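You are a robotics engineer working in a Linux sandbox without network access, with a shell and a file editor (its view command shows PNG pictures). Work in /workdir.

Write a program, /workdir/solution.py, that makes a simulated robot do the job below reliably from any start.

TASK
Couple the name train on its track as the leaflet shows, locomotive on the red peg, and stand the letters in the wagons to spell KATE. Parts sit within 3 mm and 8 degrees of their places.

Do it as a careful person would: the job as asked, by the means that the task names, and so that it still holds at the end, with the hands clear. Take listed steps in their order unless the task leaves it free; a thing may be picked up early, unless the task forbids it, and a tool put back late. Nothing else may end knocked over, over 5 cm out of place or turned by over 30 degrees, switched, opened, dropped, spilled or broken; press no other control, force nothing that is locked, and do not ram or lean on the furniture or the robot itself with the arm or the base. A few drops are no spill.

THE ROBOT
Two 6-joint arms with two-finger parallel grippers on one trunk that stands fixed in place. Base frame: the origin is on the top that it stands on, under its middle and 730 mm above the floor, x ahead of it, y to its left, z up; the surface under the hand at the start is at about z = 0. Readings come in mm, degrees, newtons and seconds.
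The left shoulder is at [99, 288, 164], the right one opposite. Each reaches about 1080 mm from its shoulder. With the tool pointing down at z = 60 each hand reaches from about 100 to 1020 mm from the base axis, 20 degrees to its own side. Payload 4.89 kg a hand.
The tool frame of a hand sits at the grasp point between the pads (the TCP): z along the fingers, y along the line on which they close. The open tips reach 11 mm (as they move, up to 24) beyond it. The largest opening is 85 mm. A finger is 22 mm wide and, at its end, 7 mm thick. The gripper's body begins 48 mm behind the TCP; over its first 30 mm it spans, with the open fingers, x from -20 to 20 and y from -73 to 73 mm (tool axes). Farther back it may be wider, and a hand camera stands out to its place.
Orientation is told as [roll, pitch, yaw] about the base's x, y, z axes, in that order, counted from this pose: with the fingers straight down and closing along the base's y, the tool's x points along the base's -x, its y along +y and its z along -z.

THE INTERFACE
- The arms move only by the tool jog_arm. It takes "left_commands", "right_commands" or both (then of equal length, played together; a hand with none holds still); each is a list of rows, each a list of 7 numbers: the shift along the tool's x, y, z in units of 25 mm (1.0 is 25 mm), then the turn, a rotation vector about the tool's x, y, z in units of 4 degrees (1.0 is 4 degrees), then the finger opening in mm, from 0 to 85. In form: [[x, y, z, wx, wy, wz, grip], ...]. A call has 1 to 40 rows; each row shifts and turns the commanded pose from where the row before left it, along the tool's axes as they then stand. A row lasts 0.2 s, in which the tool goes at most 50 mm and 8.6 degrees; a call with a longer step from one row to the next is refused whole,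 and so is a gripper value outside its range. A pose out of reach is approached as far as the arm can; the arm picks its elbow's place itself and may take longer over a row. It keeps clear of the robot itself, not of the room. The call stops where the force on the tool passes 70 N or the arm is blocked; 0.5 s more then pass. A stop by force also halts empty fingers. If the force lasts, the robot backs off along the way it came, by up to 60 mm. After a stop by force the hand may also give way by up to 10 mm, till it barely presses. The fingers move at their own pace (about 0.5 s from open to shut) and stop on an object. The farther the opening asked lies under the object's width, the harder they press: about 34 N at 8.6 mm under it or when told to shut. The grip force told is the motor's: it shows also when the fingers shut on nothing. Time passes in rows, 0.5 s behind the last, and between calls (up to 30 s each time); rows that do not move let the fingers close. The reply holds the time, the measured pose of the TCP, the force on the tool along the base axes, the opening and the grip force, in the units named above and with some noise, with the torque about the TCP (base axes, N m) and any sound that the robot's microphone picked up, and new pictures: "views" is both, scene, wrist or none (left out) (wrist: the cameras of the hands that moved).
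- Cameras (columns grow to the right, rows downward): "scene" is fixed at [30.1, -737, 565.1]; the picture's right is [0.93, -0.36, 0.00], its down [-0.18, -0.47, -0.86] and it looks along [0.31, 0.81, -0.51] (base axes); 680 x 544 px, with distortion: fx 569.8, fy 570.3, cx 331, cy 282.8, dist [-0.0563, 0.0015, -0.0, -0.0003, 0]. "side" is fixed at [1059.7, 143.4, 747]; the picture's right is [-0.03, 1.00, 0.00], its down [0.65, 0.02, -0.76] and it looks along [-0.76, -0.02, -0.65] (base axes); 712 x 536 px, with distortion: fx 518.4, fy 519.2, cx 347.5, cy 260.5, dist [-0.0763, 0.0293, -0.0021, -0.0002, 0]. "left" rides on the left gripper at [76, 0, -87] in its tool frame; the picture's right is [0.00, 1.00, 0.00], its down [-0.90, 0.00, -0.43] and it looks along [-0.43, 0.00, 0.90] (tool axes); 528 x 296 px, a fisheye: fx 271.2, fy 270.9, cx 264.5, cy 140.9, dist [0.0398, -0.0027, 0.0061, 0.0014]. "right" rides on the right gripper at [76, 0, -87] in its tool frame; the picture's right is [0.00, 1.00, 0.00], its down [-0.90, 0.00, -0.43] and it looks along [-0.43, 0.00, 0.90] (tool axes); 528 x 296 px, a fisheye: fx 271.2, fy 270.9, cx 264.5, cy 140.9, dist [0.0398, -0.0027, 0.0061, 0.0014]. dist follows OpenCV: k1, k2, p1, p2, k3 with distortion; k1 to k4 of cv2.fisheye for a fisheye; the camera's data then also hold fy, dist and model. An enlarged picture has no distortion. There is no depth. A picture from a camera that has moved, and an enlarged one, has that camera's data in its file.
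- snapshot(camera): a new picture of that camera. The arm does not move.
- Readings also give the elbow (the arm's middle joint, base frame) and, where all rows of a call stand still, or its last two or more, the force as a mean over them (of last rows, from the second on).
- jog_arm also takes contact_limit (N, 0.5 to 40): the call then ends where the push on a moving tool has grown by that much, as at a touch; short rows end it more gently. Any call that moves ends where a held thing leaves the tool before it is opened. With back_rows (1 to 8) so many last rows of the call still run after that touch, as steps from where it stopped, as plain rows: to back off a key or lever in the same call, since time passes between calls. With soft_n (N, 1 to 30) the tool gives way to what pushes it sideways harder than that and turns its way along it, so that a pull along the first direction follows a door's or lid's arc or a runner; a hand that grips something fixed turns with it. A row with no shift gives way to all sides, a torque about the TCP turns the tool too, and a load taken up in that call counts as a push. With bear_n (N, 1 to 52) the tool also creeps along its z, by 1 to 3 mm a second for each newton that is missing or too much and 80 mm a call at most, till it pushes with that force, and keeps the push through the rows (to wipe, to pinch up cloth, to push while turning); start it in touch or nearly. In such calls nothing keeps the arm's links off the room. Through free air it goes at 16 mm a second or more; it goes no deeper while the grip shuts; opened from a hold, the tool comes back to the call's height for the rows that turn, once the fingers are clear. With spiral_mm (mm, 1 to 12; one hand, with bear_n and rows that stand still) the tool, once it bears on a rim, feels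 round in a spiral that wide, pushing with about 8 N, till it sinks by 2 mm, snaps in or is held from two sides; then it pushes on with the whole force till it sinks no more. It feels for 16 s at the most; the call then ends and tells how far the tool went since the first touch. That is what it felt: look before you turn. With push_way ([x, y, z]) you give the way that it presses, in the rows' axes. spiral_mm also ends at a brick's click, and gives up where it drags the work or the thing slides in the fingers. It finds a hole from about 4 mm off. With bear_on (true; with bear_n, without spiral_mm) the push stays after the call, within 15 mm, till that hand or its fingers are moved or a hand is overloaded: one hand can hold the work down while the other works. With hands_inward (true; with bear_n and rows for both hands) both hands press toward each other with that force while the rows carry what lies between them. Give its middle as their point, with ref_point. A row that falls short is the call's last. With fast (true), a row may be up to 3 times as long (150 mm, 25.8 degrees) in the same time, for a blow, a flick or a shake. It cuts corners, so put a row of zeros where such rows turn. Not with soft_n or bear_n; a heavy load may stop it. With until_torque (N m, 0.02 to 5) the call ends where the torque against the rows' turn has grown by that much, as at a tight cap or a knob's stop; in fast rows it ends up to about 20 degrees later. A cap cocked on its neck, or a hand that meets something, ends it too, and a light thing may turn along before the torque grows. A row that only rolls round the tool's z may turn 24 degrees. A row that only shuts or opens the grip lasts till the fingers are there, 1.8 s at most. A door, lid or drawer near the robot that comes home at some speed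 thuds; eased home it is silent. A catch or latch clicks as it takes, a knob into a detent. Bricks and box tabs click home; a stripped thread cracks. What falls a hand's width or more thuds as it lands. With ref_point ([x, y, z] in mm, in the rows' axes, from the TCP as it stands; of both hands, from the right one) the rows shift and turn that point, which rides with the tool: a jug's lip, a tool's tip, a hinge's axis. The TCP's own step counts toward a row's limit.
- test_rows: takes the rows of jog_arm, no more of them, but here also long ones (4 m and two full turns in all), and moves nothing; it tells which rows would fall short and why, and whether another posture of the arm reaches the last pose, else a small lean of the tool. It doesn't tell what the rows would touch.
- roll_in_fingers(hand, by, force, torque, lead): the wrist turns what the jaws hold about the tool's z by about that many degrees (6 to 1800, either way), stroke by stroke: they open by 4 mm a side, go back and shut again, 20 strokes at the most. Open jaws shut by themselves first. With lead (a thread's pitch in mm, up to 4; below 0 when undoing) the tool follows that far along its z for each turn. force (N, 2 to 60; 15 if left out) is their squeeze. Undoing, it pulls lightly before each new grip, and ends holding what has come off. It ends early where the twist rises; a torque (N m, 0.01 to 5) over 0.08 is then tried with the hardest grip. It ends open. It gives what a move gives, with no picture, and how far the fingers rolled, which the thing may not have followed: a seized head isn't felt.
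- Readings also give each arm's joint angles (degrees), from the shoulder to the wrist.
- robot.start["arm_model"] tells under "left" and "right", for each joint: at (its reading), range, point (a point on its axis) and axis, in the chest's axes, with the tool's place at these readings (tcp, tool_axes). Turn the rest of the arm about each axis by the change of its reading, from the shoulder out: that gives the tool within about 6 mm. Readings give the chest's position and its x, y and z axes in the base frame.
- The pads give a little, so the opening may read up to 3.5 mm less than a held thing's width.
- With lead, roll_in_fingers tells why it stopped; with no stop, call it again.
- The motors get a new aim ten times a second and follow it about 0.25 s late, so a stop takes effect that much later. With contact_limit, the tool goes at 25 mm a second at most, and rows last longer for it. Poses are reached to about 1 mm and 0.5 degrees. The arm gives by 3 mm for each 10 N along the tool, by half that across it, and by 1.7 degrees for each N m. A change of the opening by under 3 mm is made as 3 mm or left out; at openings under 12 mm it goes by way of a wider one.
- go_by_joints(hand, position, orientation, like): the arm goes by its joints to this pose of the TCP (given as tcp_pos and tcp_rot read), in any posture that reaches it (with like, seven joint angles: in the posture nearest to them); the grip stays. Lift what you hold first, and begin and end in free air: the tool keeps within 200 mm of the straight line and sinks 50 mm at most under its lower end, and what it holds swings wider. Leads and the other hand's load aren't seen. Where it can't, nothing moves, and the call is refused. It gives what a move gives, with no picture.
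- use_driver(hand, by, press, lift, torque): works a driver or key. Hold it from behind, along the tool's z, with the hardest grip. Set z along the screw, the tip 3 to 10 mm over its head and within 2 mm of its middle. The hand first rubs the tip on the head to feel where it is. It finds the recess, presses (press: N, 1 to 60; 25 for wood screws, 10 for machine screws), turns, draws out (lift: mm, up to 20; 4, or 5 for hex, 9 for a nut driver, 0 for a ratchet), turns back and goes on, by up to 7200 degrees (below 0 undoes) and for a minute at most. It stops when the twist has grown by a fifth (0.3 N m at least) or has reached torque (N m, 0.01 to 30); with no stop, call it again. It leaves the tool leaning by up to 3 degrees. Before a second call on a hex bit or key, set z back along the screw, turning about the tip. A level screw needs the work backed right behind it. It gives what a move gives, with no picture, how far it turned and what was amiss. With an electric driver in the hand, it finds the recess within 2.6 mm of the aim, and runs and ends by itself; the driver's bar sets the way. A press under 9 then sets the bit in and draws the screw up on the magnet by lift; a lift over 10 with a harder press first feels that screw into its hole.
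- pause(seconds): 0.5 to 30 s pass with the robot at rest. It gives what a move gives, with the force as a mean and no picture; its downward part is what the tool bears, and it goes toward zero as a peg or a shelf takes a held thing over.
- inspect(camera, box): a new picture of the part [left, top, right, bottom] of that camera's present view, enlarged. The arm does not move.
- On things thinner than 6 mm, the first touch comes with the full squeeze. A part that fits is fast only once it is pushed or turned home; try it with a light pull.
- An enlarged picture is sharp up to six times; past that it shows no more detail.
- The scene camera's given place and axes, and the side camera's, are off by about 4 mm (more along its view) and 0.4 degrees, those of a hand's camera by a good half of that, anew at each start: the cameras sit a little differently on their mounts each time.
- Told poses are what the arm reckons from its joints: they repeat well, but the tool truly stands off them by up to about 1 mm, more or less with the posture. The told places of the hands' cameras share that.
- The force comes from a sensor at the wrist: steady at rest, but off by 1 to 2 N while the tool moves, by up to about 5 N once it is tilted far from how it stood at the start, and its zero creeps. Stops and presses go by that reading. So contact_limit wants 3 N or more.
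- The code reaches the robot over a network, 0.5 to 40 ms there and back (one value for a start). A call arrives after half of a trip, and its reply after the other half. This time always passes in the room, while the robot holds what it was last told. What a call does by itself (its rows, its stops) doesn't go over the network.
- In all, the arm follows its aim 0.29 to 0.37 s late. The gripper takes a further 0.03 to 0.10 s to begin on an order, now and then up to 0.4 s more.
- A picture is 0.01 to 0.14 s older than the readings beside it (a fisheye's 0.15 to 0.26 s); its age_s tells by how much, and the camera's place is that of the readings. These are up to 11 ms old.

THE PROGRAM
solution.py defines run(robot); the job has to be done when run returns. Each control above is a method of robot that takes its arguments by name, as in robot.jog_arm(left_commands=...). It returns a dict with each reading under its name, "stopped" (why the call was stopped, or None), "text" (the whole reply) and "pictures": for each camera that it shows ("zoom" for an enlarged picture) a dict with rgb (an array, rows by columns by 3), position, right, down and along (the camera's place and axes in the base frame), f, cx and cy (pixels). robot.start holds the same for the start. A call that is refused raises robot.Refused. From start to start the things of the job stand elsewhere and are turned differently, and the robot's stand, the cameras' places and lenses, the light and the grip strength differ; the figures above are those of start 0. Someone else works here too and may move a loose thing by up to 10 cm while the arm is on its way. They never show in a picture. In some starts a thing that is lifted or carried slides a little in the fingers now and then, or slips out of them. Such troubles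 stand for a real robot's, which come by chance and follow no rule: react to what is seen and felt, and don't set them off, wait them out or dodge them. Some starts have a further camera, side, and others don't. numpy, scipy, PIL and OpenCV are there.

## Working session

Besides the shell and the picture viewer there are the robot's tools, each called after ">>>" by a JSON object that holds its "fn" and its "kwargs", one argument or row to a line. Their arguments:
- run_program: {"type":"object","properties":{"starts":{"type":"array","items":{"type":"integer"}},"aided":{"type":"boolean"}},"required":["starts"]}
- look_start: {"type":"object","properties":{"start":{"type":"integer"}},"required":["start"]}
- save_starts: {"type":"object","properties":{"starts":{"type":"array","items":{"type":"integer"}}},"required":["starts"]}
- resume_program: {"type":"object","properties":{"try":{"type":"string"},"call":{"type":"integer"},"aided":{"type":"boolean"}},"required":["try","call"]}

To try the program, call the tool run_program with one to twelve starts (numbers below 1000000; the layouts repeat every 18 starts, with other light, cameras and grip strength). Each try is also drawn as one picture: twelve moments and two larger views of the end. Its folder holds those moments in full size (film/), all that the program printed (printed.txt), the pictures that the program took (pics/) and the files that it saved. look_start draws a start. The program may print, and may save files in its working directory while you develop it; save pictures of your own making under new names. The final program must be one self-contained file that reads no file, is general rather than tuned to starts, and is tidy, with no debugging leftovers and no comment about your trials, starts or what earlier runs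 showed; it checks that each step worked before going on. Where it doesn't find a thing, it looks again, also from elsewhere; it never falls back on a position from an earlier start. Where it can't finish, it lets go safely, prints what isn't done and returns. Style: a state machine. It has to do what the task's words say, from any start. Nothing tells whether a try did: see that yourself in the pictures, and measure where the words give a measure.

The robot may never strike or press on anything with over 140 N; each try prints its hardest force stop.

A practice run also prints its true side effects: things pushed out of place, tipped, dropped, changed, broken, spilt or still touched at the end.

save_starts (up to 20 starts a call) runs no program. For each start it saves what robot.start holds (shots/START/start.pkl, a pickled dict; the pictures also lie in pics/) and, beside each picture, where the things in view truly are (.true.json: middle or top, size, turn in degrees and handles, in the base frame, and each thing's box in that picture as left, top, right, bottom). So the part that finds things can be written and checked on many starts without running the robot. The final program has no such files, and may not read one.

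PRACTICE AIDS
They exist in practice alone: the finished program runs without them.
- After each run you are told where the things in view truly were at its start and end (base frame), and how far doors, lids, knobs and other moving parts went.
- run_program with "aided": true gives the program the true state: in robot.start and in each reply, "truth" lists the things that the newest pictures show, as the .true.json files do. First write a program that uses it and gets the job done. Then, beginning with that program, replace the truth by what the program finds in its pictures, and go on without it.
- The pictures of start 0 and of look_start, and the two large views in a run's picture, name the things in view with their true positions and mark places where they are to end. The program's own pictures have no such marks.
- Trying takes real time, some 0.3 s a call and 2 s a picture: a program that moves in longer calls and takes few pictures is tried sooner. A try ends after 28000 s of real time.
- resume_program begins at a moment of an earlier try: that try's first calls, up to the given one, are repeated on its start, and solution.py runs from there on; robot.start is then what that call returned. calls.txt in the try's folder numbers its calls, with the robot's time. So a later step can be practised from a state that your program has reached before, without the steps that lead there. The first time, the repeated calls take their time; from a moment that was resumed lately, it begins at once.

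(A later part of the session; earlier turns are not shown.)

>>> {"fn": "run_program", "kwargs": {
  "starts": [108,109,110,111,112,113,114,115,116,117,118,119]
}}

```text
start 108: the program ran to its end; ended at 666 s after 374 calls; force stops 0; side effects: none; picture: runs/023_start108/film.png
truly, at the start (base frame, mm): train track middle [348.0, 42.0, 17.0], turned -86.0 degrees; toy locomotive middle [562.0, 325.0, 33.0], turned -140.0 degrees; toy wagon middle [231.0, 320.0, 21.0], turned -168.0 degrees; toy wagon middle [321.0, 425.0, 27.0], turned -177.0 degrees; toy wagon middle [350.0, 510.0, 20.0], turned -120.0 degrees; toy wagon middle [251.0, 23.0, 15.0], turned 83.0 degrees; purple letter middle [450.0, -265.0, 30.0], turned -90.0 degrees; red letter middle [375.0, -265.0, 30.0], turned -90.0 degrees; green letter middle [375.0, -365.0, 30.0], turned -90.0 degrees; yellow letter middle [300.0, -365.0, 30.0], turned -90.0 degrees; name train leaflet middle [611.0, 10.0, 133.0], turned -90.0 degrees; wagon board middle [380.0, 378.0, 6.0], turned -85.0 degrees; teal letter middle [300.0, -265.0, 30.0], turned -90.0 degrees; letter board middle [370.0, -315.0, 6.0], turned -90.0 degrees; pink letter middle [450.0, -365.0, 30.0], turned -90.0 degrees
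truly, at the end (base frame, mm): train track middle [348.0, 42.0, 17.0], turned -86.0 degrees; toy locomotive middle [340.0, 166.0, 40.0], turned -86.0 degrees; toy wagon middle [349.0, 32.0, 26.0], turned -87.0 degrees; toy wagon middle [353.0, -30.0, 26.0], turned -86.0 degrees; toy wagon middle [357.0, -92.0, 26.0], turned -87.0 degrees; toy wagon middle [345.0, 94.0, 26.0], turned -86.0 degrees; purple letter middle [357.0, -94.0, 58.0], turned -87.0 degrees; red letter middle [345.0, 93.0, 58.0], turned -86.0 degrees; green letter middle [353.0, -30.0, 58.0], turned -87.0 degrees; yellow letter middle [349.0, 31.0, 58.0], turned -87.0 degrees

start 109: the program ran to its end; ended at 615 s after 344 calls; force stops 0; side effects: none; picture: runs/023_start109/film.png
truly, at the start (base frame, mm): train track middle [395.0, -65.0, 17.0], turned -92.0 degrees; toy locomotive middle [436.0, 221.0, 41.0], turned -149.0 degrees; toy wagon middle [273.0, 258.0, 27.0], turned 41.0 degrees; toy wagon middle [466.0, 365.0, 27.0], turned 97.0 degrees; toy wagon middle [248.0, 63.0, 15.0], turned -49.0 degrees; toy wagon middle [251.0, 364.0, 27.0], turned 148.0 degrees; purple letter middle [450.0, -365.0, 30.0], turned -90.0 degrees; red letter middle [375.0, -365.0, 30.0], turned -90.0 degrees; green letter middle [375.0, -465.0, 30.0], turned -90.0 degrees; yellow letter middle [300.0, -465.0, 30.0], turned -90.0 degrees; name train leaflet middle [623.0, -98.0, 133.0], turned -90.0 degrees; pink letter middle [450.0, -465.0, 30.0], turned -90.0 degrees; letter board middle [370.0, -415.0, 6.0], turned -90.0 degrees; green lead plug middle [369.0, -602.0, 7.0], turned -90.0 degrees; wagon board middle [372.0, 271.0, 6.0], turned -95.0 degrees; green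 lead plug middle [369.0, -678.0, 7.0], turned -90.0 degrees
truly, at the end (base frame, mm): train track middle [395.0, -65.0, 17.0], turned -92.0 degrees; toy locomotive middle [399.0, 60.0, 40.0], turned -92.0 degrees; toy wagon middle [395.0, -74.0, 26.0], turned -92.0 degrees; toy wagon middle [393.0, -136.0, 26.0], turned -91.0 degrees; toy wagon middle [397.0, -12.0, 26.0], turned -91.0 degrees; toy wagon middle [392.0, -198.0, 26.0], turned -91.0 degrees; purple letter middle [391.0, -199.0, 58.0], turned -91.0 degrees; red letter middle [397.0, -13.0, 58.0], turned -91.0 degrees; green letter middle [393.0, -137.0, 58.0], turned -91.0 degrees; yellow letter middle [395.0, -74.0, 58.0], turned -92.0 degrees

start 110: the program ran to its end; ended at 628 s after 338 calls; force stops 0; side effects: none; picture: runs/023_start110/film.png
truly, at the start (base frame, mm): train track middle [391.0, -80.0, 17.0], turned -96.0 degrees; toy locomotive middle [470.0, 247.0, 41.0], turned 17.0 degrees; toy wagon middle [210.0, 138.0, 20.0], turned -75.0 degrees; toy wagon middle [304.0, 204.0, 27.0], turned 135.0 degrees; toy wagon middle [253.0, 373.0, 20.0], turned -136.0 degrees; toy wagon middle [353.0, 318.0, 27.0], turned -43.0 degrees; purple letter middle [450.0, -365.0, 30.0], turned -90.0 degrees; red letter middle [375.0, -365.0, 30.0], turned -90.0 degrees; green letter middle [375.0, -465.0, 30.0], turned -90.0 degrees; yellow letter middle [300.0, -465.0, 30.0], turned -90.0 degrees; name train leaflet middle [613.0, -62.0, 133.0], turned -91.0 degrees; pink letter middle [450.0, -465.0, 30.0], turned -90.0 degrees; letter board middle [370.0, -415.0, 6.0], turned -90.0 degrees; teal letter middle [300.0, -365.0, 30.0], turned -90.0 degrees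; wagon board middle [354.0, 245.0, 6.0], turned -87.0 degrees; green lead plug middle [369.0, -602.0, 7.0], turned -90.0 degrees
truly, at the end (base frame, mm): train track middle [391.0, -80.0, 17.0], turned -96.0 degrees; toy locomotive middle [405.0, 43.0, 40.0], turned -96.0 degrees; toy wagon middle [397.0, -28.0, 26.0], turned -96.0 degrees; toy wagon middle [390.0, -89.0, 26.0], turned -97.0 degrees; toy wagon middle [377.0, -211.0, 26.0], turned -96.0 degrees; toy wagon middle [384.0, -150.0, 26.0], turned -97.0 degrees; purple letter middle [377.0, -212.0, 58.0], turned -96.0 degrees; red letter middle [397.0, -29.0, 58.0], turned -96.0 degrees; green letter middle [384.0, -151.0, 58.0], turned -96.0 degrees; yellow letter middle [390.0, -90.0, 58.0], turned -97.0 degrees

start 111: the program ran to its end; ended at 670 s after 353 calls; force stops 0; side effects: none; picture: runs/023_start111/film.png
truly, at the start (base frame, mm): train track middle [346.0, -15.0, 17.0], turned 82.0 degrees; toy locomotive middle [333.0, 526.0, 17.0], turned 169.0 degrees; toy wagon middle [258.0, 358.0, 27.0], turned -99.0 degrees; toy wagon middle [152.0, 87.0, 15.0], turned -26.0 degrees; toy wagon middle [171.0, 280.0, 20.0], turned -1.0 degrees; toy wagon middle [152.0, 171.0, 15.0], turned 90.0 degrees; purple letter middle [378.0, -308.0, 30.0], turned -84.0 degrees; red letter middle [304.0, -315.0, 30.0], turned -84.0 degrees; green letter middle [314.0, -415.0, 30.0], turned -84.0 degrees; yellow letter middle [239.0, -422.0, 30.0], turned -84.0 degrees; name train leaflet middle [567.0, -82.0, 133.0], turned -91.0 degrees; pink letter middle [388.0, -408.0, 30.0], turned -84.0 degrees; letter board middle [304.0, -366.0, 6.0], turned -84.0 degrees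; teal letter middle [229.0, -323.0, 30.0], turned -84.0 degrees; wagon board middle [327.0, 316.0, 6.0], turned -93.0 degrees; green lead plug middle [319.0, -552.0, 7.0], turned -90.0 degrees
truly, at the end (base frame, mm): train track middle [346.0, -15.0, 17.0], turned 82.0 degrees; toy locomotive middle [329.0, -139.0, 40.0], turned 82.0 degrees; toy wagon middle [364.0, 116.0, 26.0], turned 83.0 degrees; toy wagon middle [339.0, -68.0, 26.0], turned 83.0 degrees; toy wagon middle [356.0, 55.0, 26.0], turned 83.0 degrees; toy wagon middle [347.0, -7.0, 26.0], turned 82.0 degrees; purple letter middle [364.0, 118.0, 58.0], turned 83.0 degrees; red letter middle [339.0, -68.0, 58.0], turned 83.0 degrees; green letter middle [356.0, 56.0, 58.0], turned 83.0 degrees; yellow letter middle [347.0, -7.0, 58.0], turned 82.0 degrees

start 112: the program ran to its end; ended at 630 s after 332 calls; force stops 0; side effects: none; picture: runs/023_start112/film.png
truly, at the start (base frame, mm): train track middle [337.0, -134.0, 17.0], turned 41.0 degrees; toy locomotive middle [505.0, 281.0, 34.0], turned -37.0 degrees; toy wagon middle [463.0, 138.0, 16.0], turned 88.0 degrees; toy wagon middle [390.0, 361.0, 27.0], turned 104.0 degrees; toy wagon middle [298.0, 352.0, 27.0], turned -84.0 degrees; toy wagon middle [181.0, 355.0, 20.0], turned -67.0 degrees; purple letter middle [450.0, -365.0, 30.0], turned -90.0 degrees; red letter middle [375.0, -365.0, 30.0], turned -90.0 degrees; green letter middle [375.0, -465.0, 30.0], turned -90.0 degrees; yellow letter middle [300.0, -465.0, 30.0], turned -90.0 degrees; pink letter middle [450.0, -465.0, 30.0], turned -90.0 degrees; letter board middle [370.0, -415.0, 6.0], turned -90.0 degrees; green lead plug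 middle [369.0, -602.0, 7.0], turned -90.0 degrees; green lead plug middle [369.0, -678.0, 7.0], turned -90.0 degrees; wagon board middle [337.0, 272.0, 6.0], turned -80.0 degrees; teal letter middle [300.0, -365.0, 30.0], turned -90.0 degrees
truly, at the end (base frame, mm): train track middle [337.0, -134.0, 17.0], turned 41.0 degrees; toy locomotive middle [242.0, -215.0, 40.0], turned 41.0 degrees; toy wagon middle [297.0, -168.0, 26.0], turned 40.0 degrees; toy wagon middle [391.0, -88.0, 26.0], turned 42.0 degrees; toy wagon middle [344.0, -128.0, 26.0], turned 41.0 degrees; toy wagon middle [437.0, -47.0, 26.0], turned 40.0 degrees; purple letter middle [438.0, -46.0, 58.0], turned 40.0 degrees; red letter middle [297.0, -167.0, 58.0], turned 40.0 degrees; green letter middle [392.0, -87.0, 58.0], turned 42.0 degrees; yellow letter middle [345.0, -128.0, 58.0], turned 41.0 degrees

start 113: the program ran to its end; ended at 859 s after 462 calls; force stops 0; side effects: none; picture: runs/023_start113/film.png
truly, at the start (base frame, mm): train track middle [340.0, -83.0, 17.0], turned -95.0 degrees; toy locomotive middle [492.0, 450.0, 17.0], turned -168.0 degrees; toy wagon middle [500.0, 256.0, 27.0], turned 123.0 degrees; toy wagon middle [454.0, 168.0, 27.0], turned -3.0 degrees; toy wagon middle [247.0, 312.0, 20.0], turned -74.0 degrees; toy wagon middle [322.0, 300.0, 27.0], turned 111.0 degrees; purple letter middle [435.0, -364.0, 30.0], turned -91.0 degrees; red letter middle [360.0, -362.0, 30.0], turned -91.0 degrees; green letter middle [357.0, -462.0, 30.0], turned -91.0 degrees; yellow letter middle [282.0, -460.0, 30.0], turned -91.0 degrees; name train leaflet middle [618.0, -109.0, 133.0], turned -89.0 degrees; pink letter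 middle [432.0, -463.0, 30.0], turned -91.0 degrees; wagon board middle [394.0, 259.0, 6.0], turned -90.0 degrees; letter board middle [353.0, -412.0, 6.0], turned -91.0 degrees
truly, at the end (base frame, mm): train track middle [340.0, -83.0, 17.0], turned -95.0 degrees; toy locomotive middle [349.0, 41.0, 40.0], turned -95.0 degrees; toy wagon middle [340.0, -93.0, 26.0], turned -94.0 degrees; toy wagon middle [344.0, -31.0, 26.0], turned -94.0 degrees; toy wagon middle [330.0, -216.0, 26.0], turned -95.0 degrees; toy wagon middle [335.0, -154.0, 26.0], turned -94.0 degrees; purple letter middle [330.0, -217.0, 58.0], turned -95.0 degrees; red letter middle [344.0, -32.0, 58.0], turned -94.0 degrees; green letter middle [335.0, -155.0, 58.0], turned -95.0 degrees; yellow letter middle [339.0, -94.0, 58.0], turned -94.0 degrees

start 114: the program ran to its end; ended at 685 s after 365 calls; force stops 0; side effects: none; picture: runs/023_start114/film.png
truly, at the start (base frame, mm): train track middle [356.0, 85.0, 17.0], turned -84.0 degrees; toy locomotive middle [467.0, 520.0, 41.0], turned 129.0 degrees; toy wagon middle [214.0, 181.0, 15.0], turned 152.0 degrees; toy wagon middle [240.0, 432.0, 20.0], turned -87.0 degrees; toy wagon middle [307.0, 504.0, 27.0], turned -97.0 degrees; toy wagon middle [434.0, 378.0, 27.0], turned 128.0 degrees; purple letter middle [450.0, -215.0, 30.0], turned -90.0 degrees; red letter middle [375.0, -215.0, 30.0], turned -90.0 degrees; green letter middle [375.0, -315.0, 30.0], turned -90.0 degrees; yellow letter middle [300.0, -315.0, 30.0], turned -90.0 degrees; name train leaflet middle [620.0, 58.0, 133.0], turned -91.0 degrees; pink letter middle [450.0, -315.0, 30.0], turned -90.0 degrees; letter board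 middle [370.0, -265.0, 6.0], turned -90.0 degrees; teal letter middle [300.0, -215.0, 30.0], turned -90.0 degrees
truly, at the end (base frame, mm): train track middle [356.0, 85.0, 17.0], turned -84.0 degrees; toy locomotive middle [344.0, 209.0, 40.0], turned -84.0 degrees; toy wagon middle [351.0, 137.0, 26.0], turned -84.0 degrees; toy wagon middle [357.0, 76.0, 26.0], turned -85.0 degrees; toy wagon middle [369.0, -47.0, 26.0], turned -84.0 degrees; toy wagon middle [363.0, 15.0, 26.0], turned -84.0 degrees; purple letter middle [369.0, -48.0, 58.0], turned -84.0 degrees; red letter middle [351.0, 137.0, 58.0], turned -84.0 degrees; green letter middle [363.0, 14.0, 58.0], turned -84.0 degrees; yellow letter middle [358.0, 76.0, 58.0], turned -85.0 degrees

start 115: the program ran to its end; ended at 656 s after 386 calls; force stops 0; side effects: none; picture: runs/023_start115/film.png
truly, at the start (base frame, mm): train track middle [370.0, -90.0, 17.0], turned -90.0 degrees; toy locomotive middle [469.0, 43.0, 29.0], turned -87.0 degrees; toy wagon middle [359.0, 409.0, 21.0], turned 140.0 degrees; toy wagon middle [300.0, 204.0, 27.0], turned 39.0 degrees; toy wagon middle [229.0, 385.0, 27.0], turned 66.0 degrees; toy wagon middle [284.0, -71.0, 15.0], turned 0.0 degrees; purple letter middle [443.0, -363.0, 30.0], turned -91.0 degrees; red letter middle [368.0, -361.0, 30.0], turned -91.0 degrees; green letter middle [365.0, -461.0, 30.0], turned -91.0 degrees; yellow letter middle [290.0, -459.0, 30.0], turned -91.0 degrees; name train leaflet middle [621.0, -73.0, 133.0], turned -90.0 degrees; pink letter middle [440.0, -463.0, 30.0], turned -91.0 degrees; teal letter middle [293.0, -360.0, 30.0], turned -91.0 degrees; letter board middle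 [361.0, -411.0, 6.0], turned -91.0 degrees; wagon board middle [336.0, 279.0, 6.0], turned -89.0 degrees
truly, at the end (base frame, mm): train track middle [370.0, -90.0, 17.0], turned -90.0 degrees; toy locomotive middle [370.0, 35.0, 40.0], turned -90.0 degrees; toy wagon middle [371.0, -224.0, 26.0], turned -90.0 degrees; toy wagon middle [371.0, -100.0, 26.0], turned -90.0 degrees; toy wagon middle [371.0, -162.0, 26.0], turned -90.0 degrees; toy wagon middle [370.0, -38.0, 26.0], turned -90.0 degrees; purple letter middle [371.0, -224.0, 58.0], turned -90.0 degrees; red letter middle [370.0, -39.0, 58.0], turned -90.0 degrees; green letter middle [371.0, -163.0, 58.0], turned -89.0 degrees; yellow letter middle [371.0, -100.0, 58.0], turned -90.0 degrees

start 116: the program ran to its end; ended at 629 s after 348 calls; force stops 0; side effects: none; picture: runs/023_start116/film.png
truly, at the start (base frame, mm): train track middle [399.0, 15.0, 17.0], turned -87.0 degrees; toy locomotive middle [266.0, 49.0, 29.0], turned -21.0 degrees; toy wagon middle [370.0, 272.0, 27.0], turned -29.0 degrees; toy wagon middle [223.0, 202.0, 15.0], turned -85.0 degrees; toy wagon middle [451.0, 402.0, 27.0], turned -164.0 degrees; toy wagon middle [403.0, 499.0, 15.0], turned -39.0 degrees; purple letter middle [450.0, -265.0, 30.0], turned -90.0 degrees; red letter middle [375.0, -265.0, 30.0], turned -90.0 degrees; green letter middle [375.0, -365.0, 30.0], turned -90.0 degrees; yellow letter middle [300.0, -365.0, 30.0], turned -90.0 degrees; name train leaflet middle [621.0, 31.0, 133.0], turned -90.0 degrees; pink letter middle [450.0, -365.0, 30.0], turned -90.0 degrees; wagon board middle [368.0, 349.0, 6.0], turned -91.0 degrees; letter board middle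 [370.0, -315.0, 6.0], turned -90.0 degrees; teal letter middle [300.0, -265.0, 30.0], turned -90.0 degrees
truly, at the end (base frame, mm): train track middle [399.0, 15.0, 17.0], turned -87.0 degrees; toy locomotive middle [392.0, 140.0, 40.0], turned -86.0 degrees; toy wagon middle [396.0, 69.0, 26.0], turned -86.0 degrees; toy wagon middle [400.0, 7.0, 26.0], turned -87.0 degrees; toy wagon middle [404.0, -55.0, 26.0], turned -87.0 degrees; toy wagon middle [408.0, -116.0, 26.0], turned -87.0 degrees; purple letter middle [408.0, -117.0, 58.0], turned -87.0 degrees; red letter middle [396.0, 69.0, 58.0], turned -86.0 degrees; green letter middle [404.0, -56.0, 58.0], turned -87.0 degrees; yellow letter middle [400.0, 6.0, 58.0], turned -87.0 degrees

start 117: the program ran to its end; ended at 696 s after 371 calls; force stops 0; side effects: none; picture: runs/023_start117/film.png
truly, at the start (base frame, mm): train track middle [315.0, -75.0, 17.0], turned -83.0 degrees; toy locomotive middle [138.0, 219.0, 33.0], turned 27.0 degrees; toy wagon middle [185.0, 100.0, 15.0], turned -144.0 degrees; toy wagon middle [505.0, 215.0, 15.0], turned 83.0 degrees; toy wagon middle [207.0, 321.0, 27.0], turned -148.0 degrees; toy wagon middle [347.0, 404.0, 15.0], turned 158.0 degrees; purple letter middle [400.0, -365.0, 30.0], turned -90.0 degrees; red letter middle [325.0, -365.0, 30.0], turned -90.0 degrees; green letter middle [325.0, -465.0, 30.0], turned -90.0 degrees; yellow letter middle [250.0, -465.0, 30.0], turned -90.0 degrees; name train leaflet middle [560.0, -90.0, 133.0], turned -90.0 degrees; pink letter middle [400.0, -465.0, 30.0], turned -90.0 degrees; wagon board middle [308.0, 255.0, 6.0], turned -86.0 degrees; letter board middle [320.0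, -415.0, 6.0], turned -90.0 degrees; green lead plug middle [319.0, -602.0, 7.0], turned -90.0 degrees
truly, at the end (base frame, mm): train track middle [315.0, -75.0, 17.0], turned -83.0 degrees; toy locomotive middle [300.0, 49.0, 40.0], turned -83.0 degrees; toy wagon middle [309.0, -23.0, 26.0], turned -83.0 degrees; toy wagon middle [316.0, -84.0, 26.0], turned -83.0 degrees; toy wagon middle [331.0, -208.0, 26.0], turned -83.0 degrees; toy wagon middle [323.0, -146.0, 26.0], turned -84.0 degrees; purple letter middle [331.0, -208.0, 58.0], turned -83.0 degrees; red letter middle [310.0, -24.0, 58.0], turned -83.0 degrees; green letter middle [323.0, -147.0, 58.0], turned -83.0 degrees; yellow letter middle [317.0, -85.0, 58.0], turned -83.0 degrees

start 118: the program ran to its end; ended at 663 s after 376 calls; force stops 0; side effects: none; picture: runs/023_start118/film.png
truly, at the start (base frame, mm): train track middle [306.0, -90.0, 17.0], turned -85.0 degrees; toy locomotive middle [403.0, 44.0, 29.0], turned 75.0 degrees; toy wagon middle [177.0, 359.0, 20.0], turned 53.0 degrees; toy wagon middle [313.0, 343.0, 27.0], turned -92.0 degrees; toy wagon middle [188.0, 65.0, 15.0], turned -51.0 degrees; toy wagon middle [333.0, 184.0, 27.0], turned 30.0 degrees; purple letter middle [400.0, -365.0, 30.0], turned -90.0 degrees; red letter middle [325.0, -365.0, 30.0], turned -90.0 degrees; green letter middle [325.0, -465.0, 30.0], turned -90.0 degrees; yellow letter middle [250.0, -465.0, 30.0], turned -90.0 degrees; name train leaflet middle [566.0, -106.0, 133.0], turned -90.0 degrees; pink letter middle [400.0, -465.0, 30.0], turned -90.0 degrees; letter board middle [320.0, -415.0, 6.0], turned -90.0 degrees; green lead plug middle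 [319.0, -602.0, 7.0], turned -90.0 degrees; wagon board middle [320.0, 235.0, 6.0], turned -90.0 degrees; teal letter middle [250.0, -365.0, 30.0], turned -90.0 degrees
truly, at the end (base frame, mm): train track middle [306.0, -90.0, 17.0], turned -85.0 degrees; toy locomotive middle [294.0, 34.0, 40.0], turned -84.0 degrees; toy wagon middle [319.0, -222.0, 26.0], turned -85.0 degrees; toy wagon middle [312.0, -161.0, 26.0], turned -84.0 degrees; toy wagon middle [301.0, -37.0, 26.0], turned -85.0 degrees; toy wagon middle [307.0, -99.0, 26.0], turned -85.0 degrees; purple letter middle [319.0, -223.0, 58.0], turned -85.0 degrees; red letter middle [301.0, -38.0, 58.0], turned -85.0 degrees; green letter middle [312.0, -162.0, 58.0], turned -84.0 degrees; yellow letter middle [307.0, -100.0, 58.0], turned -85.0 degrees

start 119: the program ran to its end; ended at 805 s after 439 calls; force stops 0; side effects: none; picture: runs/023_start119/film.png
truly, at the start (base frame, mm): train track middle [363.0, -39.0, 17.0], turned -87.0 degrees; toy locomotive middle [460.0, 281.0, 41.0], turned -118.0 degrees; toy wagon middle [214.0, 255.0, 15.0], turned -120.0 degrees; toy wagon middle [252.0, 130.0, 15.0], turned -9.0 degrees; toy wagon middle [493.0, 378.0, 27.0], turned -17.0 degrees; toy wagon middle [460.0, 73.0, 15.0], turned -60.0 degrees; purple letter middle [450.0, -315.0, 30.0], turned -90.0 degrees; red letter middle [375.0, -315.0, 30.0], turned -90.0 degrees; green letter middle [375.0, -415.0, 30.0], turned -90.0 degrees; yellow letter middle [300.0, -415.0, 30.0], turned -90.0 degrees; pink letter middle [450.0, -415.0, 30.0], turned -90.0 degrees; name train leaflet middle [610.0, -40.0, 133.0], turned -90.0 degrees; wagon board middle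 [381.0, 330.0, 6.0], turned -86.0 degrees; letter board middle [370.0, -365.0, 6.0], turned -90.0 degrees; green lead plug middle [369.0, -552.0, 7.0], turned -90.0 degrees; teal letter middle [300.0, -315.0, 30.0], turned -90.0 degrees
truly, at the end (base frame, mm): train track middle [363.0, -39.0, 17.0], turned -87.0 degrees; toy locomotive middle [357.0, 86.0, 40.0], turned -87.0 degrees; toy wagon middle [367.0, -110.0, 26.0], turned -87.0 degrees; toy wagon middle [364.0, -49.0, 26.0], turned -87.0 degrees; toy wagon middle [370.0, -173.0, 26.0], turned -88.0 degrees; toy wagon middle [360.0, 14.0, 26.0], turned -87.0 degrees; purple letter middle [370.0, -174.0, 58.0], turned -88.0 degrees; red letter middle [361.0, 13.0, 58.0], turned -87.0 degrees; green letter middle [367.0, -111.0, 58.0], turned -87.0 degrees; yellow letter middle [364.0, -49.0, 58.0], turned -87.0 degrees
```

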